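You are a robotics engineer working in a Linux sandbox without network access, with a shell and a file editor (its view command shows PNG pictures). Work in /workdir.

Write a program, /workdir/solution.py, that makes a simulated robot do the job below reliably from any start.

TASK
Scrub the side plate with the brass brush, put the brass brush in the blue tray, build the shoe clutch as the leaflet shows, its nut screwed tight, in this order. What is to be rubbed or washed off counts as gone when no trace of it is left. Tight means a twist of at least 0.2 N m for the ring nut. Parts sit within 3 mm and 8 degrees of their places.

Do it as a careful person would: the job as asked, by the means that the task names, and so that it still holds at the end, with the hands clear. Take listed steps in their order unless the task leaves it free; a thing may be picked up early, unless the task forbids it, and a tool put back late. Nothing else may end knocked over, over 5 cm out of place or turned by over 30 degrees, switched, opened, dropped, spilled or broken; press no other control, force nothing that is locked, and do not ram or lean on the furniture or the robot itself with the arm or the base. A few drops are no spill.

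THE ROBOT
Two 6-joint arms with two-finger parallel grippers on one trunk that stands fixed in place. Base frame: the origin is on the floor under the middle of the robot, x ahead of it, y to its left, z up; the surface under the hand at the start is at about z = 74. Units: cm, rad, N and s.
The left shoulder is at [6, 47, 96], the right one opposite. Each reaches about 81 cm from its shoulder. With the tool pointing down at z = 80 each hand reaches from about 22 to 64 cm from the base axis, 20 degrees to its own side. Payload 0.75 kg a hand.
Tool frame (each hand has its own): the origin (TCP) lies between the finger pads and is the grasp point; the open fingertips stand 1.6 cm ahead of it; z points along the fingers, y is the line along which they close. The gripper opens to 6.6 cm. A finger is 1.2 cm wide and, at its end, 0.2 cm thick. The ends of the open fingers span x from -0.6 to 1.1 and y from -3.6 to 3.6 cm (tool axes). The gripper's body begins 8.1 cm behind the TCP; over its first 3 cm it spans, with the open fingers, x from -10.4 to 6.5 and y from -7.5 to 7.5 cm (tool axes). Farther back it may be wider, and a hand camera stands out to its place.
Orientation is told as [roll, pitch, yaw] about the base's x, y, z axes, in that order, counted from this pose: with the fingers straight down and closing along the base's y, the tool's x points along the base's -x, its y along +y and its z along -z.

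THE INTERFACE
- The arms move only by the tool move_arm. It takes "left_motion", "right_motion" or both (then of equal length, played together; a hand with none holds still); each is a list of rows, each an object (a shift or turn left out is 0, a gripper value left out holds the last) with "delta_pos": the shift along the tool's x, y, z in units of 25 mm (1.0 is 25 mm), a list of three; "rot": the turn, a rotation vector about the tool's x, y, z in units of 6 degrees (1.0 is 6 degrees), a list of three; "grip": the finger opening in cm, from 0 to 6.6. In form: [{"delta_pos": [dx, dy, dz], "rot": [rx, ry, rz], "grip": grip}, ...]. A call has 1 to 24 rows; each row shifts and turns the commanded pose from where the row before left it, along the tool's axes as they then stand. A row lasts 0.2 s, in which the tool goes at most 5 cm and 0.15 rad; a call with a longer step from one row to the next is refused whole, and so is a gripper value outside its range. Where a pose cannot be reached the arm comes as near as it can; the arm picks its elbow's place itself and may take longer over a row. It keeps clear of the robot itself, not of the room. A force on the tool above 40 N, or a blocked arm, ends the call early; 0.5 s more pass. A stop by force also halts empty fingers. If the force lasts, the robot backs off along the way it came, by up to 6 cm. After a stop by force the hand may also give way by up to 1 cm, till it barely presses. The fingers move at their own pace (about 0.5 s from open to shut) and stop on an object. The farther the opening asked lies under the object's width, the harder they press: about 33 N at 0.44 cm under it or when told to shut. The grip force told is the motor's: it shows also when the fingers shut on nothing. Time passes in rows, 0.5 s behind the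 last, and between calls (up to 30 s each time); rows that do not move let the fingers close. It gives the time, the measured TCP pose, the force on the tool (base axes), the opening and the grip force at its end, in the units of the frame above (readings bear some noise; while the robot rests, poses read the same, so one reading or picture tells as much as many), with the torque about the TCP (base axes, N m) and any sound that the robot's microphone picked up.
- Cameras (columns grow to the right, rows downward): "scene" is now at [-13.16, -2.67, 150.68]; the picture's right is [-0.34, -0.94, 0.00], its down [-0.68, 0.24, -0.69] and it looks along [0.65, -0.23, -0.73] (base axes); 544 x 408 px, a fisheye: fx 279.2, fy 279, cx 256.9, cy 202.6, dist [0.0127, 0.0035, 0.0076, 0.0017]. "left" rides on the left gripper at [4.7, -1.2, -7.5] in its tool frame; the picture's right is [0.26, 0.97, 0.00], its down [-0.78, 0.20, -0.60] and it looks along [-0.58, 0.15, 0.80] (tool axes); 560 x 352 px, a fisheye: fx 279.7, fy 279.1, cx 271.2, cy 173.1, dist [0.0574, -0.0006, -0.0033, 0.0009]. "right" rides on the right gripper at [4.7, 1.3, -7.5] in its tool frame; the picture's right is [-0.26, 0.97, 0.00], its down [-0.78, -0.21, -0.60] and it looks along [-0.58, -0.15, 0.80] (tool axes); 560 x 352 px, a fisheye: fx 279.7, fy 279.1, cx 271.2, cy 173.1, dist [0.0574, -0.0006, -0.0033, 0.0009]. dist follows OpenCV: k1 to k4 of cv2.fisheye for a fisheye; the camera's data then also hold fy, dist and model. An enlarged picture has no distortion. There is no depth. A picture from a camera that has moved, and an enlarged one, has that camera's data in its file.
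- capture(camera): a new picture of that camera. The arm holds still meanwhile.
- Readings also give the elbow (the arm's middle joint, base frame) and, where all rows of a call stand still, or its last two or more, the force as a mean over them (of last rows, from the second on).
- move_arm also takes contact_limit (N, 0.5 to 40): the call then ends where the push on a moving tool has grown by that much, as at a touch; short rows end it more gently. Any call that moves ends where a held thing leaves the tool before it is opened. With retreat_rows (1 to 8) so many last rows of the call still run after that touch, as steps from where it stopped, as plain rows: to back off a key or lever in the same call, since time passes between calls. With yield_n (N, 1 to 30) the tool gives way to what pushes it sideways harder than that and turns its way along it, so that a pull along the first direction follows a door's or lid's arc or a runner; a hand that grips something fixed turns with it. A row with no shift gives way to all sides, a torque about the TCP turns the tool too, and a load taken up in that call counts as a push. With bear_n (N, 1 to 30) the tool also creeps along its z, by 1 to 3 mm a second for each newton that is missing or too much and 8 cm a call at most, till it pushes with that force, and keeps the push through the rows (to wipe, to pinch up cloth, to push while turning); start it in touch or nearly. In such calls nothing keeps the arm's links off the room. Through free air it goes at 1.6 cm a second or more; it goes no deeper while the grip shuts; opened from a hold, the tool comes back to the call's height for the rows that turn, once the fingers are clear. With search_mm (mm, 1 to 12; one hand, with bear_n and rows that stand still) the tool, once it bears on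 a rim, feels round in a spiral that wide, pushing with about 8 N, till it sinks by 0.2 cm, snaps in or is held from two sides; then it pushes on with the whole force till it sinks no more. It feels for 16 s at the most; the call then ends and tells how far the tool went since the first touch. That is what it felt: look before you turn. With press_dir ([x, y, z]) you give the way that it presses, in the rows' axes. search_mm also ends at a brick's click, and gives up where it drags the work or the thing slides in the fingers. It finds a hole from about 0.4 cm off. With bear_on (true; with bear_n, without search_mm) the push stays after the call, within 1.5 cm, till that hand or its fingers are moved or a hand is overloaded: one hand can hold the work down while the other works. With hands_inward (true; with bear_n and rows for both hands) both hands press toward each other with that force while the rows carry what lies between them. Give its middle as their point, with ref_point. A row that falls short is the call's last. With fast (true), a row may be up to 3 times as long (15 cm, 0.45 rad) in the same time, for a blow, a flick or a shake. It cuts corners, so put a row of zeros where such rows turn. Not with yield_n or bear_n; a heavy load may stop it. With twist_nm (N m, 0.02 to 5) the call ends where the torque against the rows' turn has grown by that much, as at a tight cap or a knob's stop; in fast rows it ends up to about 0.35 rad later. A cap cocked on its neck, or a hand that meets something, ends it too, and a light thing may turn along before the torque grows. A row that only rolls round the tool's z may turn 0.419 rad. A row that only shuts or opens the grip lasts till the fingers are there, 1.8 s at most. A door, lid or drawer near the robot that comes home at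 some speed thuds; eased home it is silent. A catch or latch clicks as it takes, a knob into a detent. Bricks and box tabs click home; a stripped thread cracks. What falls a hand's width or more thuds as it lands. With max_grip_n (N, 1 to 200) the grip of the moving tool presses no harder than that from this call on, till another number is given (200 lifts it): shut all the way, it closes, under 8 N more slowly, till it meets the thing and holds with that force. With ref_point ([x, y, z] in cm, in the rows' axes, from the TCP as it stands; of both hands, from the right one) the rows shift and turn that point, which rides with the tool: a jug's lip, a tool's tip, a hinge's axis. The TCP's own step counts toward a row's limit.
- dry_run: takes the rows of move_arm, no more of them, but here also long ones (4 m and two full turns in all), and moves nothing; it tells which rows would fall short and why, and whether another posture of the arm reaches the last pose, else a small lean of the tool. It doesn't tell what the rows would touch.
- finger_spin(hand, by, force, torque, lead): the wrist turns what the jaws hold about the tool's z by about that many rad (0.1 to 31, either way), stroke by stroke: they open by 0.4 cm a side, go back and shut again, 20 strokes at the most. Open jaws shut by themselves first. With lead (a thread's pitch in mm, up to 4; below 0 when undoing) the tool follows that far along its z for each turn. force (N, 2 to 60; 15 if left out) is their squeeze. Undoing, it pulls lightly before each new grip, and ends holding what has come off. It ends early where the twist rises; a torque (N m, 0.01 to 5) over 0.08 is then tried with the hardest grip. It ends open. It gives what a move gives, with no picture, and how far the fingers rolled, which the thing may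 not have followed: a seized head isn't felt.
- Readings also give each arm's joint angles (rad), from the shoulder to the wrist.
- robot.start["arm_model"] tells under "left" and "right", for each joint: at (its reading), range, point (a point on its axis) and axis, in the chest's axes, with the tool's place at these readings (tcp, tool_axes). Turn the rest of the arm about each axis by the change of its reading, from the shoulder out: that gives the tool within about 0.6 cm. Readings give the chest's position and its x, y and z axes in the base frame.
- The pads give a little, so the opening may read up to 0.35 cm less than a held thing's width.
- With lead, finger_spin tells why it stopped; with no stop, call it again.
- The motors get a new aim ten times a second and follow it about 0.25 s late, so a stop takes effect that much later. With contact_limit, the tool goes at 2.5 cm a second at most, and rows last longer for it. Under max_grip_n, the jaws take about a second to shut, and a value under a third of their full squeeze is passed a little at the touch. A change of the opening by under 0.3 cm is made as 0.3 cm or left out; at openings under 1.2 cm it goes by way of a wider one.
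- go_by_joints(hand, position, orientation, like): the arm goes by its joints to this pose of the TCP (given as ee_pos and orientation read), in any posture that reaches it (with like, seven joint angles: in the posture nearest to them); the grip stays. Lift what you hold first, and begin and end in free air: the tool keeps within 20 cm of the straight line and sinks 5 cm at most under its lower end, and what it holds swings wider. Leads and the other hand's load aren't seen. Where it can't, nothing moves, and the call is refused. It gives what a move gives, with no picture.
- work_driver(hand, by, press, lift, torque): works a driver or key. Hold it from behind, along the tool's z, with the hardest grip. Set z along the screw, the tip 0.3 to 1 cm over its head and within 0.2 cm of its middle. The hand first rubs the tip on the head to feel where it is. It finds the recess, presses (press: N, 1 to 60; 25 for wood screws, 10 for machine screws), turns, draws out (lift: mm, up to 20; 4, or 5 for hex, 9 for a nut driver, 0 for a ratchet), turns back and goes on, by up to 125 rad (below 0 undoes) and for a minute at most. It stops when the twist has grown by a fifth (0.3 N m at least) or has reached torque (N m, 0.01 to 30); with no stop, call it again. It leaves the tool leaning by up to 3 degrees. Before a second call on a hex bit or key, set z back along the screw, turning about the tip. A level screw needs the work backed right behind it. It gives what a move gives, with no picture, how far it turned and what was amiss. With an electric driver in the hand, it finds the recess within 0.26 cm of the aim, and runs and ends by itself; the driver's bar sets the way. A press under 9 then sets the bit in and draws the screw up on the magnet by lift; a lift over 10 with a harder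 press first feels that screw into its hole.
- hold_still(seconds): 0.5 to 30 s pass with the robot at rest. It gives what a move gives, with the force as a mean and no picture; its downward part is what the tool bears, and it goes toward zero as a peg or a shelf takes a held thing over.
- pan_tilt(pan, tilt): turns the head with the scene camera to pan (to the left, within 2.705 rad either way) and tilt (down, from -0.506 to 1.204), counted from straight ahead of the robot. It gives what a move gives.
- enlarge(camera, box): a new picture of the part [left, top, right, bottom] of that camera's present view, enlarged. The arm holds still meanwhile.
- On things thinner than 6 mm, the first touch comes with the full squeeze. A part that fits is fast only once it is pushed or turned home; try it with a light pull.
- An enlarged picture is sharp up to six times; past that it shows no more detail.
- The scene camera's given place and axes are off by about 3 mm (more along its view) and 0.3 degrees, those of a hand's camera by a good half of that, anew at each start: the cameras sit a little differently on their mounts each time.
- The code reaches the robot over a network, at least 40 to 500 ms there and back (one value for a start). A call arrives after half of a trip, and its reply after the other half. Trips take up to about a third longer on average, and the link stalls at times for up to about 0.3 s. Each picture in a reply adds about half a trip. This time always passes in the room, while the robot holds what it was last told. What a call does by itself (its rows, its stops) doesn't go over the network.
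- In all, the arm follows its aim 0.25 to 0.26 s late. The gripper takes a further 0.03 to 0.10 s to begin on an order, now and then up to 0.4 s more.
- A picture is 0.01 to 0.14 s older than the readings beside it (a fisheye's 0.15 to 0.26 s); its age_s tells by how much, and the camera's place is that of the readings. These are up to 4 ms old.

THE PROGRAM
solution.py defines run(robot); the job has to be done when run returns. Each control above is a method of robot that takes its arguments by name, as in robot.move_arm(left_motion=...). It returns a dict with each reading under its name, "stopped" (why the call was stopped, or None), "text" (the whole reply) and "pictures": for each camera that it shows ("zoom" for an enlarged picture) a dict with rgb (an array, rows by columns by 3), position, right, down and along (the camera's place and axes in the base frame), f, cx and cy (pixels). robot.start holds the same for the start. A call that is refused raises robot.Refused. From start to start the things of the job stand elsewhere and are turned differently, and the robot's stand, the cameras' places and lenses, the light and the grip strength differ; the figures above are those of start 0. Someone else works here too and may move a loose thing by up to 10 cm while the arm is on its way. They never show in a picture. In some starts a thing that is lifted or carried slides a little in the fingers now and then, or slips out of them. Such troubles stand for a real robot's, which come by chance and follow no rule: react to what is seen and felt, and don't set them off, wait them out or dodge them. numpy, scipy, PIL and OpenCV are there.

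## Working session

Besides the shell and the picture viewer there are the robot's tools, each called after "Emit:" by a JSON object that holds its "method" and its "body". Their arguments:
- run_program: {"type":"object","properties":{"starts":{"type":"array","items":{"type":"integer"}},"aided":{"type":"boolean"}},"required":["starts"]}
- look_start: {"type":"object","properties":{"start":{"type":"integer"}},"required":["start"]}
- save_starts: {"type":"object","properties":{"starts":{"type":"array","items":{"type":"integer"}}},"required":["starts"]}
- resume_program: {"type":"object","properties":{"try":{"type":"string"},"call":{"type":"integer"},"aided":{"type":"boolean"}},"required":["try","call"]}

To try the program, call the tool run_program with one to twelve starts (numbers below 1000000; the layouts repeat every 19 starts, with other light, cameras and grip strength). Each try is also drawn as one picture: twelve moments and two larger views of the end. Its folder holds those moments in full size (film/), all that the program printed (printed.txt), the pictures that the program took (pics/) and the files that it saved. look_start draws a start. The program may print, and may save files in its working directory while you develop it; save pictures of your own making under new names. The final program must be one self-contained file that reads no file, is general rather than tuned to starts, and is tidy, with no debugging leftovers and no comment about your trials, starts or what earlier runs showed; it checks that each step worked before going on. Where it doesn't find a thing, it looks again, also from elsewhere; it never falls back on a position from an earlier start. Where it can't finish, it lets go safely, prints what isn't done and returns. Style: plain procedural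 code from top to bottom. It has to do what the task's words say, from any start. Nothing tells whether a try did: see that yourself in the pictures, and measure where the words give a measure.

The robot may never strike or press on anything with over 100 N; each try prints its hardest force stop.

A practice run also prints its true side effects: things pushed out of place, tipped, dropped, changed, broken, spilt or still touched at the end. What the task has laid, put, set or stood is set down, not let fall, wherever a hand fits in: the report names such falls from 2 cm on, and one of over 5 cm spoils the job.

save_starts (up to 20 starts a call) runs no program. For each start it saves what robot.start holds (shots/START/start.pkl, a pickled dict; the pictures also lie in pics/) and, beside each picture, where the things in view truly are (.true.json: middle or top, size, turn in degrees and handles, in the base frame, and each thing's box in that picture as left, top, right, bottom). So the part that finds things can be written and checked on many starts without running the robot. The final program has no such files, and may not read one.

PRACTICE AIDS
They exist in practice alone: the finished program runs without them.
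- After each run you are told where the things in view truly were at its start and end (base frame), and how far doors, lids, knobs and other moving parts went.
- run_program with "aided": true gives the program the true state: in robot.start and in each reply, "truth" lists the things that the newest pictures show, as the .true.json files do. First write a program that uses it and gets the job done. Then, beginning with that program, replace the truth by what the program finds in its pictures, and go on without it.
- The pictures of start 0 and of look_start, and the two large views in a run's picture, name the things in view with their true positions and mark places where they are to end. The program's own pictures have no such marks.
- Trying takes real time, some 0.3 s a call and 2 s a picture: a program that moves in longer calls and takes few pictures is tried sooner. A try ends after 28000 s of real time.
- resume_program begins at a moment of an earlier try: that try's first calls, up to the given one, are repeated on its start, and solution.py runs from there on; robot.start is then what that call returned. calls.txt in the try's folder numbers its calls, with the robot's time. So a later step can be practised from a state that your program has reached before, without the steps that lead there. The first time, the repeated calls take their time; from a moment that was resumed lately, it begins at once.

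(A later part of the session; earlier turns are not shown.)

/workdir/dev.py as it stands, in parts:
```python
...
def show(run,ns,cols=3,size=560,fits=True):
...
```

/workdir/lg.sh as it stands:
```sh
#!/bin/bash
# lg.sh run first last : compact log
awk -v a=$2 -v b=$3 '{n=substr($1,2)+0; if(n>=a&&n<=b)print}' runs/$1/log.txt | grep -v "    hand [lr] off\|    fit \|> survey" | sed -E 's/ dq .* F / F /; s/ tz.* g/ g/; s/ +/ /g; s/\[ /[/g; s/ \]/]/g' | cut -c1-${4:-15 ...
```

```bash
cd /workdir; cat src/f_plan.py; cat dev.py; cat log_tail.py
```

```text
# ---------------------------------------------------------------- choosing grasps and ways
# A grasp is the tool's pose in the thing's frame before and after it shuts, the width between the pads, and a cost.

TIP = np.array([0.28, 0.0, 1.66])  # the middle between the fingertips, in the tool's frame
STAND_OFF = 4.5
BRISTLES = np.array([6.35, 0.0, 0.0])


def finger_points(opening):
    """Points on the two fingers, in the tool's frame."""
    points = []
    for back in (0, 0.5, 1.1, 1.8, 2.5, 3.1, 3.7, 4.3, 4.9, 5.7, 6.6):
        xs = np.linspace(-0.205 - 0.36 * back, 0.757 + 0.21 * back, 3 + int(0.7 * back))
        points += [(x, opening / 2 + min(0.29 + 0.42 * back, 2.8), TIP[2] - back) for x in xs]
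        points += [(x, opening / 2 + 0.02 + 0.096 * back, TIP[2] - back) for x in xs[[0, -1]]]
    return np.array([points, np.array(points) * [1, -1, 1]])


def body_points():
    """Points on the gripper's body, its camera and its camera bracket."""
    boxes = [((-3, 3, 4), (-7.5, 7.5, 8), (-11, -8.1, 2)), ((-10.4, -4.8, 4), (-2.6, 2.6, 3), (-13, -8.1, 2)),
             ((4.3, 6.5, 2), (-2.6, 2.6, 3), (-11, -8.1, 2)), ((3.6, 5.6, 2), (-2.4, 2.4, 3), (-6.9, -6.9, 1)),
             ((-3.2, 2.6, 3), (-6.3, 6.3, 6), (-6.3, -6.3, 1)), ((-3.5, 3.5, 2), (-4, 4, 2), (-20, -14, 3))]
    return np.vstack([list(itertools.product(*(np.linspace(*span) for span in box))) for box in boxes])


BODY = body_points()
PAD_CORNERS = [(-1.5, 0, -2), (-0.205, 0, 1.66), (0.757, 0, 1.66), (1.51, 0, -2)]
PAD = np.vstack([line(a, b, 0.05)[:, :3] for a, b in zip(PAD_CORNERS, PAD_CORNERS[1:])])


def placed(poses, points):
    """The same points in each of a stack of poses."""
    return np.einsum("nij,kj->nki", poses[:, :3, :3], points) + poses[:, None, :3, 3]


def hand_gaps(tools, opening, things):
    """For each tool pose, the least gap between the things and the fingers, and the body."""
    fingers = gap_to(things, placed(tools, finger_points(opening).reshape(-1, 3))).min(1)
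    return fingers, gap_to(things, placed(tools, BODY)).min(1)


def pinches(point, closing, width, pitches, cost=0.0):
    """Grasps from above with the pads on either side of a point, swung about the closing line by the pitches."""
    for pitch, flip in itertools.product(rad(pitches), (1, -1)):
        z = turn(pitch * closing) @ -UP
        axes = np.c_[np.cross(flip * closing, z), flip * closing, z]
        tip = point + 0.6 * np.sin(pitch) * np.cross(UP, closing)
        yield frame(tip - axes @ TIP, axes), width, cost + 0.25 * np.sin(pitch) ** 2 + 0.1 * (axes[2, 0] > 0.1)


def wall_pinches(angle, inner, outer, top, depth, lean, pitches, cost=0.0):
    """Grasps across a curved wall, so deep below its top, with the hand leaning outward to clear the shaft.

    The inner pad bears on the wall with both its edges, so the wall centres itself on that chord."""
    outward, ahead = polar(1, angle), polar(1, angle + 90)
    for pose, _, total in pinches(O, outward, 0, pitches, cost):
        pad = apply(pose, PAD)
        rise = top - depth - pad[:, 2].min()
        span = pad[pad[:, 2] + rise < top] @ ahead
        chord = np.sqrt(inner ** 2 - np.ptp(span) ** 2 / 4)
        pose = shifted(pose, (chord + outer) / 2 * outward - (span.min() + span.max()) / 2 * ahead + rise * UP)
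        yield turned_about(pose, polar(chord, angle, top), rad(lean) * ahead), round(outer - chord, 1), total


def when_turned(way, grasps):
    """Grasps that are told for a thing turned that way, in the thing's own frame."""
    return [(frame(axes=way.T) @ pose, width, cost) for pose, width, cost in grasps]


def grasp_table(groups, dip=0.0):
    """With a dip, the fingertips go so much farther down before they shut, to bear on what the thing lies on."""
    poses, widths, costs = zip(*itertools.chain(*groups))
    return dict(pose=np.array(poses), held=np.array(poses), width=np.array(widths), cost=np.array(costs), dip=np.full(len(costs), dip))


def with_leaning(grasps, rolls):
    """The grasps with the hand leaning across the brush by each of the rolls; as the fingers shut, the brush rolls into line."""
    tables = []
    for roll in rolls:
        poses = [turned_about(pose, apply(pose, TIP) + 0.2 * UP, [rad(roll), 0, 0]) for pose in grasps["pose"]]
        tables.append(dict(grasps, pose=np.array(poses), cost=grasps["cost"] + abs(roll) / 100))
    return joined(*tables)


def joined(*tables):
    return {key: np.concatenate([table[key] for table in tables]) for key in tables[0]}


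def some(grasps, which):
    return {key: values[which] for key, values in grasps.items()}


def both_ways(*pitches):
    return sorted({sign * pitch for pitch in pitches for sign in (1, -1)})


def plate_grasps(lean):
    """The thin plate stays between the pads only if they are upright and not swung far.

    They go beside a pin and past the shoe's lining, with the camera on top, from where it sees past the plate."""
    grasps = grasp_table(wall_pinches(hole + best + off, 1.87, 4.8, 0.2, 0.72, lean, [side * pitch], abs(pitch - 28) / 14 + abs(off) / 40)
                         for hole in (0, 120, 240) for side, best in ((1, 100), (-1, 104)) for off in range(-2, 14, 3)
                         for pitch in (24, 28, 32, 37, 42))
    return some(grasps, grasps["pose"][:, 2, 0] < 0)


PLATE_LEAN, PLATE_TIP = 2, 10  # the plate is tipped to go on, so that the inner finger clears the shaft
ELBOW_BEND = {"drum": 0.35, "plate": -0.1}
SWINGS = both_ways(0, 12, 24, 33, 40, 47, 54)
ALL_ROUND = SWINGS + both_ways(60, 120, 130, 140, 150, 165, 180)
ACROSS = polar(1, 90)
GRASPS = {
    "shoe": grasp_table(wall_pinches(a, 2.443, 4.895, SHOE_HEIGHT, 0.75, 5, SWINGS, abs(a - 38) / 150) for a in range(20, 66, 9)),
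    "plate": dict(plate_grasps(PLATE_LEAN), pose_at_goal=plate_grasps(PLATE_LEAN + PLATE_TIP)["pose"]),
    "drum": grasp_table(pinches(3.45 * UP, polar(1, a), 4.0, SWINGS + both_ways(60)) for a in range(0, 180, 10)),
    "nut": grasp_table(pinches(0.62 * UP, polar(1, a), 2.81, ALL_ROUND) for a in range(0, 180, 10)),
    "brush": grasp_table(pinches([x, 0, z], ACROSS, width, SWINGS, cost) for x, z, width, cost in
                         ((-5.5, 2.0, 1.6, 0.1), (-2, 2.0, 1.6, 0), (1.5, 0.9, 1.05, 0.1), (3.5, 0.9, 1.2, 0.15), (6.35, 0.8, 1.3, 0.25))),
}
SCRUBBING_GRASP = some(grasp_table([pinches(BRISTLES + 1.15 * UP, ACROSS, 1.3, [-5])]), [0])
FLAT_PLATE_GRASPS = grasp_table([wall_pinches(a, 1.87, 4.8, 0.2, 0.02, 0, [pitch], abs(pitch) / 40)
                                 for a in range(0, 360, 20) for pitch in SWINGS], 0.6)
TIPPED_SHOE_GRASPS = grasp_table(wall_pinches(a, 2.443, 4.895, SHOE_HEIGHT, 0.6 + max(-lean, 0) / 24, lean, SWINGS, 0.1 + abs(lean) / 80)
                                 for a in (20, 38, 56) for lean in both_ways(16, 26))
GRASPS_FOR_MOVING = dict(GRASPS, plate=FLAT_PLATE_GRASPS, shoe=joined(GRASPS["shoe"], TIPPED_SHOE_GRASPS))
FINGERTIPS_ON_PLATE = grasp_table(pinches((0.5 + 0.48 * abs(np.sin(rad(pitch)))) * UP, polar(1, a), OPEN, [pitch], abs(a % 60 - 30) / 100)
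                                  for a in range(0, 180, 10) if abs(a % 60 - 30) < 15 for pitch in SWINGS)
GRASPS_FOR_PASSING = {
    "brush": joined(with_leaning(GRASPS["brush"], both_ways(0, 14, 22, 30)),
                    with_leaning(grasp_table(when_turned(way, pinches(way @ [x, 0, 2.2] - 0.25 * UP, ACROSS, 1.7, SWINGS))
                                             for way in WAYS_TO_LIE["brush"][1:] for x in (-5.5, -2)), both_ways(0, 14, 24))),
    "shoe": grasp_table([when_turned(OVERTURNED, wall_pinches(-a, 2.443, 4.895, 0, 0.7, 0, SWINGS)) for a in (15, 38, 65)]
                        + [when_turned(way, pinches(way @ polar(3.6, a, 0.75), ACROSS, 1.5, SWINGS))
                           for way in WAYS_TO_LIE["shoe"][2:] for a in (0, 12, 65, 78)]),
}


def opening_for(width):
    return min(OPEN, width + 1.5)


def reach_ease(hand, name, tools, rise):
    """1 where the arm has room to spare at these poses, above and behind them; below 0 where it has none."""
    rooms = [joint_room(hand, poses, ELBOW_BEND.get(name, 0))
             for poses in (tools, raised_by(tools, rise), backed_off(tools, STAND_OFF))]
    most = 1 - 0.035 * np.maximum(strain(hand, tools), 0) * (name == "drum")
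    return np.where(tools[..., 2, 2] < -0.45, np.minimum(np.min(rooms, 0) / 0.25, most), -9)


def grasp_ease(hand, name, poses, grasps, rise=2.0, play=None):
    """As reach_ease, for grasps of a thing at these poses, counting also the room around the hand.

    A pose of the tool that has been tried in vain counts for less."""
    tools = poses @ grasps["pose"]
    ease = reach_ease(hand, name, tools, rise)
    for width in np.unique(grasps["width"]):
        which = np.flatnonzero((ease > -0.3) & (grasps["width"] == width))
        if len(which):
            things = things_near(tools[which, :3, 3].mean(0), 20 + np.ptp(tools[which, :3, 3], axis=0).max(), but=[name])
            opening = opening_for(width) if play is None else width + play
            fingers, body = hand_gaps(tools[which], opening, things)
            behind = hand_gaps(backed_off(tools[which], 2.0), opening, things)[0]
            ease[which] = np.min([ease[which], (np.minimum(fingers, behind) - 0.03) / 0.22, (body - 0.3) / 1.2], 0)
    for tried in arms[hand]["tried"]:
        change = inverse(tried) @ tools
        ease[(ease > 0) & (norm(change[:, :3, 3], axis=1) < 2.5) & (np.trace(change, axis1=1, axis2=2) > 3.85)] *= 0.65
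    return ease


def goal_options(name, goals, grasps, rise, hands):
    """For each hand, the ease of each grasp at the goal that suits it best, and that goal's number."""
    options, grasps = {}, dict(grasps, pose=grasps.get("pose_at_goal", grasps["pose"]))
    for hand in hands:
        eases = np.array([reach_ease(hand, name, goal @ grasps["pose"], rise) for goal in goals])
        for k in range(len(goals)):
            worthwhile = (eases[k] > -0.3) & (eases[k] >= np.sort(eases, 0)[-min(3, len(goals))])
            eases[k, ~worthwhile] = -9
            eases[k, worthwhile] = grasp_ease(hand, name, goals[k], some(grasps, worthwhile), rise, 0.15)
        options[hand] = (eases.max(0), eases.argmax(0))
    return options


def free_spots(name):
    """Upright poses of a thing on the board or on the table to its left, well clear of the other things.

    The plate can be taken well only from its posts. To be turned over, the nut is stood on its rim."""
    thing = world[name][0]
    if thing is PLATE:
        return np.array([pose_of("board") @ frame(PLATE_STAND, rot_z(rad(yaw))) for yaw in range(0, 360, 15)])
    lying = rot_y(rad(-5.5)) if thing is BRUSH else UPRIGHT
    turns = [rot_z(rad(yaw)) @ lying for yaw in range(0, 360, 90 if thing["period"] == 0 else 15)]
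    if thing is NUT and lean_of(pose_of(name)) > rad(60):
        turns += [rot_z(rad(yaw)) @ rot_x(np.pi / 2) for yaw in range(0, 360, 20)]
    lifts = [-((thing["skin"] - thing["middle"]) @ axes[2]).min() for axes in turns]
    others = things_near(O, np.inf, but=[name, "board"]) + [(dict(BOARD, boxes=BOARD["boxes"][2:]), pose_of("board"))]
    found = []
    for low, high, z in (((-15, -25), (15, 25), 0.0), ((-21, 27.5), (1, 41), TABLE_Z - BOARD_Z)):
        spots = np.array([posed_at(thing, np.array([x, y, z + lift]), axes) for x in np.arange(low[0] + 2, high[0], 2.5)
                          for y in np.arange(low[1] + 3, high[1], 2.5) for axes, lift in zip(turns, lifts)])
        points = placed(spots, thing["skin"][::1 + len(thing["skin"]) // 40])
        inside = ((points[..., :2] > low) & (points[..., :2] < high)).all((1, 2))
        points[..., 2] = 1.2
        found += list(pose_of("board") @ spots[inside][gap_to(others, apply(pose_of("board"), points[inside])).min(1) > 1.8])
    return np.array(found)


def worth(ease):
    """A lack of room counts thrice."""
    return np.minimum(ease, 3 * ease)


def plan_move(name, goals, final_grasps, rise, hands=HANDS, detours=2):
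    """The next move that brings a thing to one of the goals, by way of free spots if need be.

    Gives (merit, hand, grasp, pose to bring it to, whether that is a goal)."""
    finals = goal_options(name, goals, final_grasps, rise, hands)
    plans = [(-9, None, None, None, False)]
    for hand, (ease, goal) in finals.items():
        usable = np.flatnonzero(ease > -0.3)
        grasps, there = some(final_grasps, usable), ease[usable]
        here = grasp_ease(hand, name, pose_of(name), grasps)
        merits = worth(np.minimum(here, there)) + 0.45 * (here >= np.minimum(there, 0)) - grasps["cost"]
        plans += [(merits[k], hand, some(grasps, k), goals[goal[usable[k]]], True) for k in np.argsort(-merits)[:1]]
    if max(plan[0] for plan in plans) < (0.0 if name == "plate" else 0.95):
        plans += plans_by_spot(name, finals, final_grasps, detours)
    return max(plans, key=lambda plan: plan[0])


def plans_by_spot(name, finals, final_grasps, detours):
    """Moves that set a thing down where one of the final grasps can take it and raise it again."""
    spots, grasps = free_spots(name), GRASPS_FOR_MOVING[world[name][0]["name"]]
    if not len(spots):
        return []

    def best_few(hand, table, ease, per_strain=0.0):
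        return [(hand, table, k, np.minimum(ease[k], 1 - per_strain * strain(hand, spots @ table["pose"][k])))
                for k in np.argsort(table["cost"] - ease)[:24] if ease[k] > -0.2]

    def best_at_spots(options):
        merits = np.array([worth(np.minimum(ease, reach_ease(hand, name, spots @ table["pose"][k], 2.0))) - table["cost"][k]
                           for hand, table, k, ease in options])
        return merits.max(0), [options[k] for k in merits.argmax(0)]

    def merit_at(s, hand, table, k, ease):
        return worth(min(ease[s], grasp_ease(hand, name, spots[s], some(table, [k]))[0])) - table["cost"][k]

    firsts = [o for hand in HANDS for o in best_few(hand, grasps, grasp_ease(hand, name, pose_of(name), grasps))]
    seconds = [o for hand, (ease, _) in finals.items() for o in best_few(hand, final_grasps, ease, 0.25 * (name == "drum"))]
    if not (firsts and seconds):
        return []
    (first_merit, first), (second_merit, second) = best_at_spots(firsts), best_at_spots(seconds)
    way = 0.002 * norm(spots[:, :3, 3] - pose_of(name)[:3, 3], axis=1)
    plans = []
    for s in np.argsort(way - np.minimum(first_merit, second_merit) - 0.2 * (first_merit + second_merit))[:60]:
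        merits, (hand, table, k, _) = (merit_at(s, *first[s]), merit_at(s, *second[s])), first[s]
        plans.append((min(merits) + 0.1 * min(np.ptp(merits), 1) - way[s], hand, some(table, k), spots[s], False))
    if detours > 1 and max(plan[0] for plan in plans) < 0.3:
        good = [s for s in np.argsort(-second_merit)[:300:10] if merit_at(s, *second[s]) > 0.4]
        if good:
            merit, hand, grasp, spot, _ = plan_move(name, spots[good], grasps, 2.0, HANDS, 1)
            plans.append((min(merit, 1) - 0.4, hand, grasp, spot, False))
    return plans


def plan_hand_over(name, goals, final_grasps, rise, hands):
    """How one hand can take a thing that lies on its side or far off, and hold it out for the other to take the right way.

    Gives (merit, (giver, its grasp, the pose to hold the thing in, the taker's grasp), the goal for that or None)."""
    thing, plans = world[name][0], [(-9, None, None)]
    gives, plain = GRASPS_FOR_PASSING[thing["name"]], GRASPS[thing["name"]]
    points = apply(pose_of("board"), chance.uniform([-14, -14, 9], [-3, 14, 18], (4000, 3)))
    poses = np.array([posed_at(thing, *pair) for pair in zip(points, Rotation.from_quat(chance.normal(size=(4000, 4))).as_matrix())])
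    things, finals = things_near(O, np.inf, but=[name]), goal_options(name, goals, final_grasps, rise, hands)

    def holding_ease(hand, grasp):
        tools = poses @ grasp["held"]
        room = np.minimum(joint_room(hand, tools), joint_room(hand, backed_off(tools, 6)))
        own_side = 0.25 - np.sign(SHOULDERS[hand][1]) * tools[:, 1, 2]
        return np.min([room / 0.3, own_side / 0.6, (0.4 - tools[:, 2, 2]) / 0.6, np.ones(len(tools))], 0)

    def best_few(table, merits, aims):
        return [(merits[k], some(table, k), aims[k]) for k in np.argsort(-merits)[:16] if merits[k] > -0.8]

    for giver, taker in (HANDS, HANDS[::-1]):
        takes = best_few(plain, 0.6 - plain["cost"], [None] * len(plain["cost"]))
        if taker in finals:
            takes += best_few(final_grasps, finals[taker][0] + 0.2 - final_grasps["cost"], np.array(goals)[finals[taker][1]])
        eases = [holding_ease(taker, take) for _, take, _ in takes]
        for first, give, _ in best_few(gives, grasp_ease(giver, name, pose_of(name), gives) - gives["cost"], gives["cost"]):
            giving = holding_ease(giver, give) - 0.02 * (points[:, 2] - BOARD_Z)
            for (second, take, goal), ease in zip(takes, eases):
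                tools = np.array([backed_off(take["pose"], distance) for distance in (0, 2, 5)])
                fingers, body = hand_gaps(tools, opening_for(take["width"]), [(hand_shape(give["width"] + 1), give["held"])])
                apart = min(fingers.min() / 0.5, (body.min() - 0.8) / 1.5, 1)
                for s in np.argsort(-np.minimum(giving, ease))[:4 * int(apart > 0)]:
                    clear = min(gaps.min() for gaps in hand_gaps(poses[s] @ np.array([give["held"], *tools]), 4, things)) / 3
                    merits = (first, second, apart, giving[s], ease[s], min(clear, 1))
                    plans.append((0.7 * min(merits) + 0.3 * np.mean(merits), (giver, give, poses[s], take), goal))
    return max(plans, key=lambda plan: plan[0])


def raised(hand, pose, z):
    """The pose lifted to height z, and drawn toward the shoulder as far as the arm needs."""
    if z <= pose[2, 3]:
        return pose
    pose = raised_by(pose, z - pose[2, 3])
    for _ in range(20):
        if joints_for(hand, as_read(hand, pose))[2] < 0.75:
            pose = shifted(pose, polar(-0.5, np.degrees(bearing(hand, pose[:3, 3]))))
    return pose


def hand_points(hand, opening=None):
    """Points on the hand and on its load, in the tool's frame."""
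    arm = arms[hand]
    load = [apply(arm["in_hand"], world[arm["holds"]][0]["skin"])] if arm["holds"] else []
    return np.vstack([BODY, *finger_points(opening or arm["width"]), *load])


def travel(robot, hand, goal, opening=None):
    """Go to a true pose by the lowest way that keeps the hand and its load clear of everything."""
    start, points = tool_pose(hand), hand_points(hand, opening)
    things, best = things_near(O, np.inf, but=[arms[hand]["holds"]]) + [hand_as_thing(other(hand))], (-np.inf, None)
    for back, z in itertools.product((0, 9), (0, 83, 87, 91, 95, 100)):
        ends = [backed_off(end, back) if joint_room(hand, backed_off(end, back)) > 0 else end for end in (start, goal)]
        corners = [start, *(raised(hand, end, z) for end in ends), goal]
        path = [pose for a, b in zip(corners, corners[1:]) if not np.allclose(a, b) for pose in by_joints(hand, a, b)] or [goal]
        poses = np.array([start] + [between(a, b, share) for a, b in zip([start] + path, path) for share in (0.33, 0.67, 1)])
        gaps = gap_to(things, placed(poses, points)).min(1)
        wanted = np.minimum(*(gaps[end] + 0.25 * norm(poses[:, :3, 3] - poses[end, :3, 3], axis=1) for end in (0, -1)))
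        climbs = np.maximum(-np.diff(joints_for(hand, as_read(hand, poses))[:, 1]), 0) * (strain(hand, poses[1:]) > 0)
        spare = (gaps - np.minimum(wanted, 2.5)).min() - 50 * climbs.sum() * bears_drum(hand)
        best = max(best, (spare - 0.005 * z - 0.02 * back, path), key=lambda way: way[0])
        if spare > -0.3:
            break
    move(robot, hand, best[1], opening)


def is_parked(hand):
    return norm(tool_pose(hand)[:3, 3] - park_pose(hand)[:3, 3]) < 4


def park(robot, hand):
    """Take a hand out of the way. Its error holds only in part for the next place, and not at all if too large to be true."""
    arm = arms[hand]
    if not is_parked(hand):
        travel(robot, hand, park_pose(hand))
        arm["offset"] = 0.75 * arm["offset"]
    if norm(turn_vector(arm["twist"])) > rad(12) or norm(arm["offset"]) > 3:
        correct_hand(hand, arm["read"])

import glob,pickle,sys,time
for f in sorted(glob.glob('/workdir/src/[a-y]_*.py')): exec(compile(open(f).read(),f,'exec'))
def overlay(pic,items,k=1.5,others=()):
    im=cv2.resize(np.ascontiguousarray(pic['rgb']),None,fx=k,fy=k,interpolation=cv2.INTER_CUBIC)
    for j,(thing,pose) in enumerate(items):
        E=visible_edges(pic,thing,pose,[x for i,x in enumerate(items) if i!=j]+list(others))
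        for u in project(pic,apply(pose,E[:,:3])): cv2.circle(im,(int((u[0]+.5)*k*8-4),int((u[1]+.5)*k*8-4)),8,[(0,255,0),(255,255,0),(0,255,255),(255,0,255)][j%4],-1,cv2.LINE_AA,3)
    return im
def sheet(ims,out='/workdir/v/a.png',cols=3,size=560):
    ims=[cv2.resize(im,(size,int(size*im.shape[0]/im.shape[1])),interpolation=cv2.INTER_AREA) for im in ims]
    h=max(i.shape[0] for i in ims); W=np.zeros((h*((len(ims)+cols-1)//cols),size*cols,3),np.uint8)
    for j,im in enumerate(ims): W[j//cols*h:j//cols*h+im.shape[0],j%cols*size:j%cols*size+size]=im
    cv2.imwrite(out,W[...,::-1])
def label(im,text):
    im=np.ascontiguousarray(im).copy(); cv2.putText(im,text,(5,24),0,im.shape[1]/900,(255,255,0),2); return im
def rpose(r,h): return frame(r[h+'_ee_pos'],Rotation.from_euler('xyz',r[h+'_orientation']).as_matrix()@TOOL_DOWN)
np.set_printoptions(precision=2,suppress=True,linewidth=160)
def looks(run):
    L={}; f=open(f'/workdir/runs/{run}/looks.pkl','rb')
    while True:
        try: r=pickle.load(f)
        except EOFError: break
        if 'pic' in r:
            r['pic']['rgb']=cv2.imdecode(r['pic']['jpg'],1); r['fits']=[]; r['pic'].update({'mask':r['pic']['mask']>0} if 'mask' in r['pic'] else {}); L[r['n']]=r
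        elif r['fit'] in L: L[r['fit']]['fits'].append((r['name'],camera_pose(L[r['fit']]['pic'])@r['pose'],r['q']))
    return L
SH=dict(holder=HOLDER,shoe=SHOE,plate=PLATE,drum=DRUM,nut=NUT,brush=BRUSH,tray=TRAY,board=BOARD,surroundings=surroundings_shape(frame((47.8,0,BOARD_Z))))
def show(run,ns,cols=3,size=560,fits=True):
    L=looks(run); ims=[]
    for n in ns:
        r=L[n]; best={}
        for nm,p,q in r['fits']:
            if q>=best.get(nm,(0,0))[1]: best[nm]=(p,q)
        ims.append(label(overlay(r['pic'],[(SH[nm],p) for nm,(p,q) in best.items()] if fits else []),f"{n} "+" ".join(f"{nm} {q:.2f}" for nm,(p,q) in best.items())))
    sheet(ims,cols=cols,size=size)
# ---- development only
import pickle, time as _time, os as _os
_LOG = open("log.txt", "w"); _N = [0, 0.0]; _T = []
np.set_printoptions(precision=2, suppress=True, linewidth=200)
def say(*a):
    print(f"[{_N[0]} {_N[1]:.0f}]", *a, file=_LOG, flush=True)
class Spy:
    def __init__(s, r): s.r = r; s.start = r.start; s.Refused = r.Refused; s.last = r.start
    def __getattr__(s, n):
        def call(**k):
            rep = getattr(s.r, n)(**k); _N[0] += 1; _N[1] = rep.get("t", _N[1])
            if "left_ee_pos" in rep: s.last = rep
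            if n in ("enlarge", "capture"): _T[:] = rep.get("truth") or []
            odd = [l for l in rep["text"].split("\n") if not l.startswith(("left_", "right_", "t:", "chest", "head pan", "truth", "stops so far", "stopped in row")) and "joints allow" not in l and n not in ("enlarge", "capture")]
            if rep.get("stopped") or odd: say("  !", n, rep.get("stopped"), " | ".join(odd)[:400])
            return rep
        return call
def _state(): return dict(arms={h: {k: v for k, v in a.items() if k != "lens"} for h, a in arms.items()}, world={n: (t["name"], p) for n, (t, p) in world.items()}, built={n: (t["name"], p) for n, (t, p) in built.items()})
_zoom = zoom
def zoom(robot, camera, lens, point, radius):
    p = _zoom(robot, camera, lens, point, radius); p["n"] = _N[0]
    q = {k: v for k, v in p.items() if k != "rgb"}; q["jpg"] = cv2.imencode(".jpg", p["rgb"], [1, 97])[1]
    with open("looks.pkl", "ab") as f: pickle.dump(dict(n=_N[0], camera=camera, pic=q, state=_state(), truth=list(_T)), f)
    return p
_fit = fit
def fit(picture, thing, guesses, reach, *a, **k):
    pose, q = _fit(picture, thing, guesses, reach, *a, **k)
    g = min(guesses, key=lambda g: norm(g - pose))
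    if "mask" in picture: say("    fit", thing["name"], f"q{q:.2f}", "d", apply(pose, thing["middle"]) - apply(g, thing["middle"]), "r", np.degrees(turn_vector(pose @ inverse(g))).round(1), len(guesses))
    with open("looks.pkl", "ab") as f: pickle.dump(dict(fit=picture.get("n"), name=thing["name"], pose=inverse(camera_pose(picture)) @ pose, q=q), f)
    return pose, q
_follow = follow
def follow(robot, hand, path, opening=None, **o):
    a = arms[hand]; w0 = a["way"].copy(); s = tool_pose(hand); ok = _follow(robot, hand, path, opening, **o); T = tool_pose(hand)
    dq = (joints_for(hand, a["read"]) - joints_for(hand, as_read(hand, path[-1]))) * 1000
    say("  move", hand[0], len(path), "to", path[-1][:3, 3], "by", path[-1][:3, 3] - s[:3, 3], "err", T[:3, 3] - path[-1][:3, 3], "dq", " ".join(f"{d:.0f}{'*' if x != y else ''}" for d, x, y in zip(dq, w0, a["way"])), "F", np.round(robot.last[hand + "_contact_force"]), f"w{a['width']:.2f} e{joints_for(hand, a['read'])[2]:.2f} s{strain(hand, T):.0f} tz{robot.last[hand + '_torque'][2]:.2f} g{robot.last[hand + '_grip_force']:.1f}", "" if ok else "STOP")
    return ok
def _traced(name, show=None):
    f = globals()[name]
    def g(*a, **k):
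        say(name, *[x for x in a if isinstance(x, (str, float, int))]); t = _time.process_time()
        try: r = f(*a, **k)
        except Failed as e: say(name, "FAILED", e); raise
        if show: say("   ->", name, show(a, r), f"cpu{_time.process_time() - t:.1f}")
        return r
    globals()[name] = g
def _pit(T): return f"p{np.degrees(np.arccos(-T[2, 2])):.0f}{'f' if T[2, 0] > .1 else ''}"
_traced("plan_move", lambda a, r: "none" if not r[1] else f"{r[1]} merit {r[0]:.2f} {_pit(pose_of(a[0]) @ r[2]['pose'])}>{_pit(r[3] @ r[2]['pose'])} to {r[3][:3, 3]} yaw {np.degrees(yaw_of(r[3])):.0f} goal {r[4]}")
_traced("survey", lambda a, r: {n: (middle_of(n).round(1).tolist(), round(np.degrees(lean_of(pose_of(n))))) for n in world if n not in ("surroundings",)})
_traced("take", lambda a, r: f"w {arms[a[1]]['width']} of {a[3]['width']} in hand d {apply(arms[a[1]]['in_hand'] @ a[3]['pose'], TIP) - TIP} r {np.degrees(turn_vector(arms[a[1]]['in_hand'] @ a[3]['pose'])).round(1)}")
_traced("best_stroke", lambda a, r: f"{r[0]} {_pit(r[1])} {np.degrees(r[2])}")
_traced("fit_above", lambda a, r: r and round(r[0], 2))
_traced("turn_nut_down", lambda a, r: r)
_traced("drag_nearer")
_traced("plan_hand_over", lambda a, r: f"merit {r[0]:.2f} " + (f"{r[1][0]} at {r[1][2][:3, 3]} goal {r[2] is not None}" if r[1] else ""))
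_traced("rusty_sectors", lambda a, r: r.astype(int))
_traced("scrub_sector", lambda a, r: r)
for _n in ("put_down", "let_go", "check_seat", "slip_over", "sink", "approach_holder", "hand_over", "set_aside", "free_hand", "look_from_hand", "find_on_holder", "fit_shoe", "fit_plate", "rub_plate_home", "reach_for", "check_lie", "fit_drum", "fit_nut"): _traced(_n)
_correct = correct_hand
def correct_hand(hand, T):
    _correct(hand, T); a = arms[hand]; say("    hand", hand[0], "off", a["offset"], "twist", np.degrees(turn_vector(a["twist"])).round(1), "band", (a["band"] * 1000).round())
_misfit = misfit
def misfit(name, goal):
    r = _misfit(name, goal); holes = HOLES[world[name][0]["name"]]
    say("    misfit", f"z{goal[2, 3] - BOARD_Z:.2f}", *(apply(pose_of(name), holes) - apply(goal, holes)), "r", np.degrees(turn_vector(pose_of(name) @ inverse(goal))).round(1))
    return r
def truth(*names): return [(t["name"][:12], t.get("centre"), t.get("yaw"), t.get("tilt")) for t in _T if any(n in t["name"] for n in names) and "centre" in t and "board" not in t["name"]]
_look_at = look_at
def look_at(robot, hand, fixture, reach=0.4):
    r = _look_at(robot, hand, fixture, reach)
    if "drum" in built and "nut" in world and fixture == "holder": say("    NUT", f"z{pose_of('nut')[2, 3] - BOARD_Z:.2f}", truth("nut", "drive"))
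    return r
def _step(f):
    def g(robot):
        say("=====", f.__name__)
        try: f(robot); say("OK", f.__name__)
        except Exception as e: say("FAILED STEP", f.__name__, repr(e)); raise
    return g
STEPS = tuple((t, _step(f), d) for t, f, d in STEPS)
_run = run
def after(robot): pass
def before(robot): pass
def run(robot):
    robot = Spy(robot); before(robot); _run(robot); say("END", steps_left()); after(robot)
```

```bash
cd /workdir; grep -n "^\[49[0-9] \|^\[50[0-4] " runs/019_start120/log.txt | cut -c1-230 | head -60; python3 -c "
from dev import *
show('019_start120',[491,493,496,498,500,502,504,508,510],cols=3,size=520)
"
```

```text
964:[490 751]   move r 3 to [46.09  0.02 78.97] by [ 2.46 -0.85 -1.52] err [-0.02 -0.02 -0.14] dq 1* 1 5 -10* -5 18* F [ -8. -13.   4.] w4.32 e1.05 s5 tz0.15 g0.0 
965:[491 751]     fit nut q0.65 d [-0.05  0.13  0.  ] r [ 0.3 -0.5  0. ] 1
966:[491 751]     hand r off [-0.11  0.4   0.17] twist [-0.5 -2.  -1.4] band [ 5. 39. 16.  9.  9.  8.]
967:[492 753]   move r 2 to [47.42  0.34 77.27] by [ 1.34  0.34 -1.56] err [ 0.1  -0.12  0.06] dq -2 -2 3 -4* -0 -7 F [ -8. -12.   5.] w4.32 e0.98 s6 tz-0.11 g0.0 
968:[493 753]     fit nut q0.67 d [-0.04  0.06  0.  ] r [-0.2  0.2 -0. ] 1
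969:[493 753]     hand r off [-0.11  0.4   0.17] twist [-0.5 -2.  -1.4] band [ 5. 39. 16.  9.  9.  8.]
970:[495 757]   move r 6 to [47.58  0.31 79.87] by [0.  0.  2.5] err [-0.09 -0.22  0.11] dq -1 -7* 8* 5* 4* -2 F [10. 15. -9.] w2.67 e0.99 s6 tz0.19 g28.9 
971:[496 757]     fit nut q0.67 d [ 0.05  0.01 -0.02] r [-0.   0.4  0.1] 1
972:[496 757]     fit nut q0.68 d [-0.03 -0.03 -0.01] r [0.5 0.8 2. ] 120
973:[496 757]     fit nut q0.80 d [-0.61  0.31  0.16] r [-6.7  6.8 -6.5] 120
974:[496 757]    -> take w 2.67 of 2.81 in hand d [-0.99  0.34 -1.05] r [-3.7 13.3 -2.4] cpu1.1
975:[496 757] approach_holder right
976:[497 761]   move r 6 to [53.56 -5.79 88.73] by [ 6.07 -5.88  8.75] err [-0.02 -0.05  0.12] dq -2 -4 5 -11* -6* 12* F [11. 11. -7.] w2.67 e1.33 s3 tz-0.20 g29.0 
977:[498 761]     fit nut q0.31 d [ 0.   -0.31 -0.01] r [-3.2 -1.6  9.2] 1
978:[498 761]     fit nut q0.55 d [ 0.16 -0.15  0.1 ] r [-2.6  7.3  5.6] 27
979:[498 761]     fit nut q0.43 d [-0.06  0.11  0.06] r [ 0.2  4.  -1.6] 120
980:[498 761]     fit nut q0.56 d [-0.01  0.   -0.08] r [ 0.8 -1.8 -3. ] 120
981:[498 761]     fit nut q0.53 d [-0.04 -0.05 -0.14] r [ 2.1 -0.6 15.7] 120
982:[498 761]     fit nut q0.55 d [0.   0.34 0.13] r [-0.7 -2.7  2.4] 120
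983:[498 761]     fit nut q0.56 d [ 0.06  0.14 -0.09] r [-0.3 -0.6  1.1] 120
984:[498 761]     fit holder q0.67 d [ 0.94 -1.11  0.3 ] r [-1.4 -1.4 -0.6] 3
985:[498 761]     hand r off [-0.84  1.22  0.05] twist [ 0.8 -0.6 -0.8] band [ 5. 36. 14.  7.  8.  8.]
986:[498 761]     NUT z12.99 [('ring nut', [53.4, -4.9, 87.3], -166.0, 13), ('drive plate ', [58.5, -7.0, 80.1], -90.0, 0)]
987:[499 765]   move r 4 to [57.95 -7.17 87.12] by [ 5.13 -2.15 -1.62] err [-0.44  0.2  -0.47] dq 6 2* 10* -22 -2 28 F [-15. -10.   8.] w2.67 e1.30 s5 tz-0.16 g29.4 
988:[500 765]     fit nut q0.73 d [-0.16 -0.05 -0.25] r [ 0.1 -1.8 -0. ] 1
989:[500 765]     fit holder q0.64 d [0.24 0.04 0.14] r [ 0.2 -0.6  0. ] 1
990:[500 765]     hand r off [-1.    1.21 -0.08] twist [ 0.6  0.1 -0.8] band [ 5. 36. 14.  7.  8.  8.]
991:[500 765]     NUT z11.06 [('ring nut', [58.3, -6.9, 85.2], -154.0, 23), ('drive plate ', [58.5, -7.0, 80.1], -90.0, 0)]
992:[500 765] slip_over right 9.8 0.7
993:[501 768]   move r 5 to [58.06 -7.12 85.66] by [ 0.72 -0.14 -0.85] err [-0.02  0.52  0.66] dq 8 -4 -12 31 3* -26 F [-16. -11.  10.] w2.67 e1.25 s6 tz0.14 g28.8 
994:[502 768]     fit nut q0.48 d [-0.04  0.13 -0.1 ] r [ 0.2 -0.3 -0.6] 1
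995:[502 768]     fit nut q0.49 d [-0.14  0.43 -0.08] r [ 0.2 -0.3 -0.5] 27
996:[502 768]     fit nut q0.55 d [-0.12  0.08  0.02] r [ 0.6  2.7 -5.3] 120
997:[502 768]     fit nut q0.58 d [-0.03  0.23 -0.18] r [-0.1  4.4 -0. ] 120
998:[502 768]     fit nut q0.55 d [-0.11  0.01 -0.17] r [ 1.3 -2.7 -4.4] 120
999:[502 768]     fit nut q0.84 d [ 0.26 -0.2  -0.68] r [  8.4 -16.1   0.9] 120
1000:[502 768]     fit holder q0.64 d [-0.02 -0.03 -0.02] r [-0.1  0.1  0. ] 1
1001:[502 768]     hand r off [-0.99  1.23 -0.06] twist [ 0.7 -0.  -0.9] band [ 5. 36. 14.  7.  8.  8.]
1002:[502 768]     NUT z12.15 [('ring nut', [58.6, -6.8, 85.2], -164.0, 25), ('drive plate ', [58.5, -7.0, 80.1], -90.0, 0)]
1003:[502 768]     misfit z10.20 [-1.33 -0.88  1.95] r [  3.2 -19.3  -1.6]
1004:[503 772]   move r 9 to [58.95 -5.74 84.05] by [ 0.9   0.83 -2.29] err [0.32 0.73 1.38] dq 5 -9 -16* 2 -12* -9 F [-0.  0. 11.] w2.64 e0.91 s9 tz-0.03 g29.0 
1005:[504 772]     fit nut q0.26 d [-0.38  0.28 -0.15] r [ 0.3  1.8 -0.7] 1
1006:[504 772]     fit nut q0.76 d [-0.16  0.16 -0.17] r [-0.4 -4.5 12.2] 27
1007:[504 772]     fit holder q0.19 d [-0.3   0.19  0.02] r [ 0.6  0.3 -0. ] 1
1008:[504 772]     fit holder q0.70 d [-0.66  0.42  0.03] r [ 0.3 -5.1 -2.8] 21
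1009:[504 772]     hand r off [-0.63  0.87  0.08] twist [ 0.4 -0.9  1.9] band [ 5. 36. 14.  7.  8.  8.]
1010:[504 772]     NUT z12.23 [('ring nut', [59.9, -5.7, 84.4], -169.0, 47), ('drive plate ', [58.5, -7.0, 80.1], -90.0, 0)]
1011:[504 772]     misfit z10.20 [0.82 1.01 2.03] r [-0.4  2.   2.1]
```

View /workdir/v/a.png

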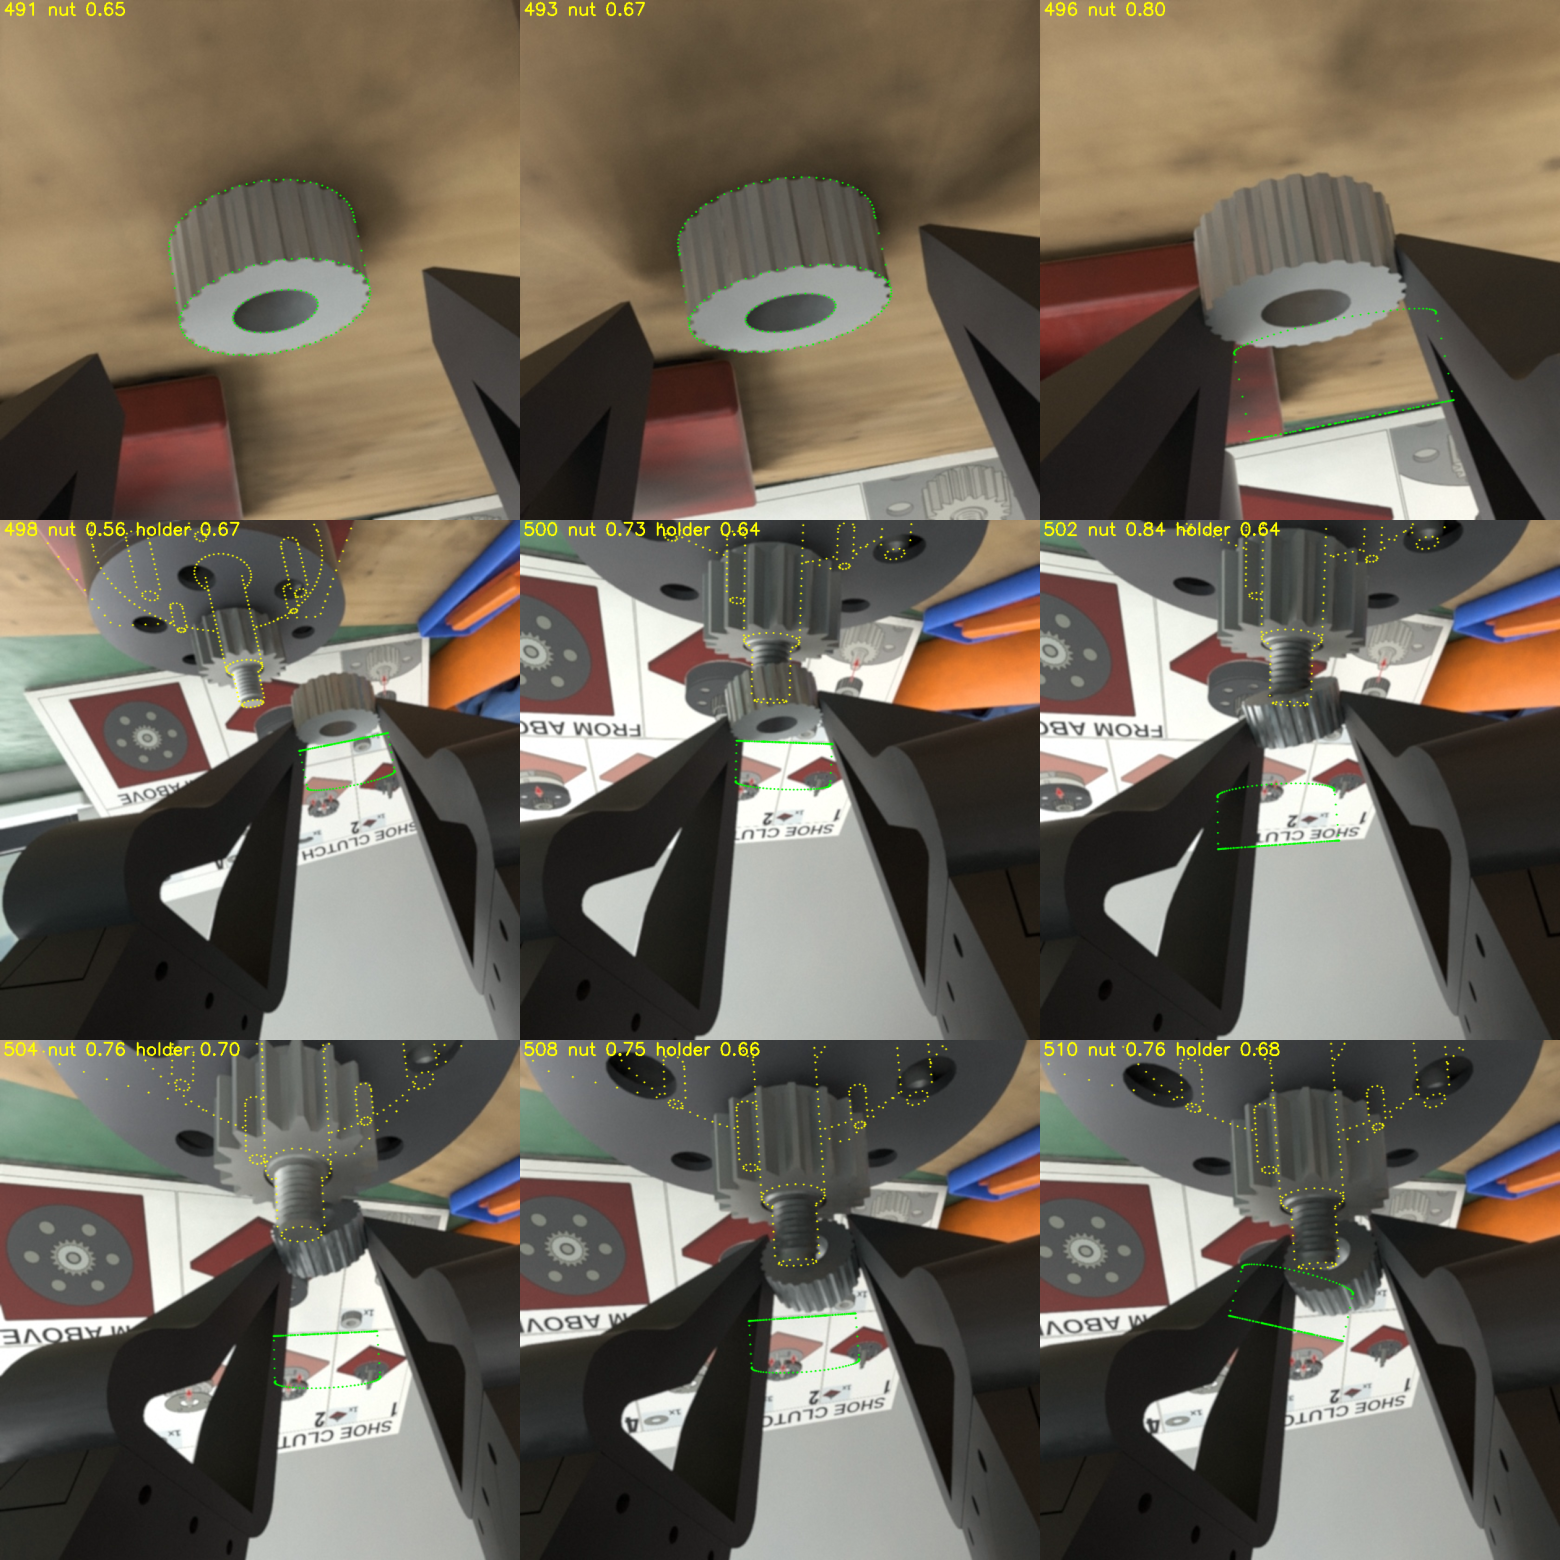

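```bash
cd /workdir; ./lg.sh 019_start120 525 580 260 | grep -v "! move\|free_hand\|fit_above\|find_on" | head -50
```

```text
[525 812] move r 21 to [28. -44. 98.] by [-21.55 -36.58 11.71] err [-1.31 -0.24 -0.97] F [1. 1. 4.] w3.27 e2.05 s-30 g0.0 
[525 812] survey
[528 812] ===== fit_next_part
[529 812] fit_nut
[529 812] plan_move nut 2.5
[529 812] -> plan_move left merit -1.12 p48f>p40 to [52.46 -6.89 84.4] yaw 37 goal True cpu6.6
[529 812] fit_nut FAILED no hand can take the nut where it is to go
[529 812] FAILED STEP fit_next_part Failed('no hand can take the nut where it is to go')
[529 812] survey
[532 812] ===== fit_next_part
[533 812] fit_nut
[533 812] plan_move nut 2.5
[533 812] -> plan_move right merit -1.18 p50f>p60 to [52.46 -6.89 84.4] yaw 37 goal True cpu7.1
[533 812] fit_nut FAILED no hand can take the nut where it is to go
[533 812] FAILED STEP fit_next_part Failed('no hand can take the nut where it is to go')
[533 812] survey
[536 812] ===== fit_next_part
[537 812] fit_nut
[537 812] plan_move nut 2.5
[537 812] -> plan_move right merit -1.20 p50>p60f to [52.46 -6.89 84.4] yaw 37 goal True cpu6.6
[537 812] fit_nut FAILED no hand can take the nut where it is to go
[537 812] FAILED STEP fit_next_part Failed('no hand can take the nut where it is to go')
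[537 812] survey
[540 812] ===== fit_next_part
[541 812] look_from_hand left
[542 868] move l 12 to [41.95 6.73 96.1] by [14.37 -37.06 -2.13] err [-0.29 -0.2 -1.4] F [-12. 14. -4.] w6.57 e0.78 s1 g0.0 
[544 868] look_from_hand right
[545 873] move l 12 to [28. 44. 98.] by [-13.68 37.4 3.16] err [0.14 0.1 0.71] F [8. -2. 3.] w6.57 e2.05 s-30 g0.1 
[546 876] move r 11 to [44.74 -13.87 96.05] by [18. 30.65 -0.65] err [-0.67 0.36 -0.26] F [-12. -11. -5.] w6.57 e0.99 s-2 g0.2 
[548 876] look_from_hand left
[549 880] move r 10 to [28. -44. 98.] by [-16.39 -30.12 2.33] err [0.12 0.23 0.88] F [9. 2. 3.] w6.57 e2.03 s-30 g0.1 
[550 883] move l 9 to [43.79 18.88 96.1] by [15.69 -25.27 -2.52] err [-0.12 -0.74 -1.32] F [-10. 8. -3.] w6.57 e1.21 s-5 g0.1 
[552 883] look_from_hand right
[553 887] move l 9 to [28. 44. 98.] by [-15.67 25.86 3.22] err [-0.47 0.14 0.25] F [9. -1. 1.] w6.57 e2.07 s-30 g0.1 
[554 890] move r 7 to [43.59 -28.96 96.05] by [15.51 14.92 -2.77] err [-0.28 -0.06 -1.55] F [-10. -5. -1.] w6.57 e1.48 s-11 g0.1 
[556 890] look_from_hand left
[557 893] move r 7 to [28. -44. 98.] by [-15.31 -14.99 3.5] err [0.15 -0.13 1.32] F [9. 2. 2.] w6.57 e2.01 s-30 g0.0 
[558 896] move l 9 to [29.12 15.44 96.1] by [1.67 -28.73 -2.08] err [-0.04 -0.25 -0.75] F [-5. 8. -1.] w6.57 e1.59 s-13 g0.3 
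[560 896] look_from_hand right
[561 900] move l 9 to [28. 44. 98.] by [-1.19 28.83 2.47] err [-0.44 -0.24 0.5] F [8. -2. 1.] w6.57 e2.07 s-30 g0.0 
[562 902] move r 6 to [27.83 -26.02 96.05] by [-0.22 18.24 -3.19] err [0. 0.24 -1.01] F [-6. -6. -0.] w6.57 e1.91 s-22 g0.1 
[565 902] fit_nut
[565 902] plan_move nut 2.5
[565 902] -> plan_move right merit 1.38 p40f>p33 to [52.46 -6.89 84.4] yaw 77 goal True cpu6.3
[565 902] take right nut
[565 902] reach_for right nut
[566 913] move r 9 to [34.95 -42.36 79.7] by [6.86 -16.64 -14.81] err [-0.51 0.16 -0.09] F [-9. -1. 4.] w4.26 e1.61 s-17 g0.0 
[567 913] reach_for FAILED the nut is not where it was seen
[567 913] take FAILED the nut is not where it was seen
[567 913] fit_nut FAILED the nut is not where it was seen
```

```bash
cd /workdir; grep -n "FAILED STEP\|plan_move\|plan_hand" runs/019_start128/log.txt | grep -n "nut\|->" | tail -40 | cut -c1-200 | head -24; cat runs/019_start128/printed.txt | head -20
```

```text
2:7:[12 7]    -> plan_move left merit 0.86 p30>p29 to [35.56 31.   73.56] yaw -150 goal False cpu0.6
4:35:[27 41]    -> plan_move left merit 1.45 p10>p5 to [35.06 12.69 77.36] yaw 0 goal True cpu0.0
6:208:[140 254]    -> plan_move right merit 1.29 p40>p40 to [52.96 -1.82 79.1 ] yaw -120 goal True cpu0.2
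9:243:[160 281]    -> plan_move right merit 0.85 p12>p13 to [ 44.64 -16.81  75.2 ] yaw -180 goal False cpu1.2
11:270:[177 312]    -> plan_move right merit 1.29 p40>p40 to [52.96 -1.82 79.1 ] yaw 120 goal True cpu0.3
13:356:[216 359]    -> plan_move right merit 0.90 p5>p5 to [ 31.29 -21.03  75.2 ] yaw -45 goal False cpu1.1
16:397:[236 382]    -> plan_move right merit 0.90 p5>p5 to [ 31.29 -21.03  75.2 ] yaw -45 goal False cpu1.1
18:424:[252 409]    -> plan_move right merit 1.35 p40>p40 to [52.98 -1.81 79.1 ] yaw -120 goal True cpu0.2
20:486:[283 448]    -> plan_move right merit 0.62 p20f>p5 to [ 31.49 -15.22  75.2 ] yaw -15 goal False cpu1.0
22:516:[302 484]    -> plan_move left merit 1.07 p40>p40 to [53.03 -1.76 79.1 ] yaw 0 goal True cpu0.1
24:585:[334 524]    -> plan_move left merit 0.73 p28>p28 to [53.06 -1.77 86.  ] yaw 0 goal True cpu0.4
26:685:[377 577]    -> plan_move right merit 1.10 p60>p60 to [53.05 -1.76 78.6 ] yaw -69 goal True cpu2.1
27:752:[423 647] plan_move nut 2.5
28:753:[423 647]    -> plan_move left merit 1.26 p29>p60f to [53.08 -1.75 85.6 ] yaw -109 goal True cpu5.1
29:780:[434 674] FAILED STEP fit_next_part Failed('the nut has slipped out of the left hand')
30:828:[467 728] FAILED STEP fit_next_part Failed('the nut is nowhere to be seen')
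31:870:[491 775] FAILED STEP fit_next_part Failed('the nut is nowhere to be seen')
32:913:[515 822] FAILED STEP fit_next_part Failed('the nut is nowhere to be seen')
33:954:[539 868] FAILED STEP fit_next_part Failed('the nut is nowhere to be seen')
34:996:[563 913] FAILED STEP fit_next_part Failed('the nut is nowhere to be seen')
35:1038:[587 958] FAILED STEP fit_next_part Failed('the nut is nowhere to be seen')
36:1080:[611 1003] FAILED STEP fit_next_part Failed('the nut is nowhere to be seen')
37:1121:[635 1048] FAILED STEP fit_next_part Failed('the nut is nowhere to be seen')
38:1163:[659 1093] FAILED STEP fit_next_part Failed('the nut is nowhere to be seen')
Trouble: the shoe 1 has slipped out of the right hand
Trouble: the shoe 2 has slipped out of the right hand
Trouble: the nut has slipped out of the left hand
Trouble: the nut is nowhere to be seen
Trouble: the nut is nowhere to be seen
Trouble: the nut is nowhere to be seen
Trouble: the nut is nowhere to be seen
Trouble: the nut is nowhere to be seen
Trouble: the nut is nowhere to be seen
Trouble: the nut is nowhere to be seen
Trouble: the nut is nowhere to be seen
Trouble: the nut is nowhere to be seen
Trouble: the nut is nowhere to be seen
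Trouble: the nut is nowhere to be seen
Trouble: the nut is nowhere to be seen
Trouble: the nut is nowhere to be seen
Trouble: the nut is nowhere to be seen
Trouble: the nut is nowhere to be seen
Trouble: the nut is nowhere to be seen
Trouble: the nut is nowhere to be seen
```

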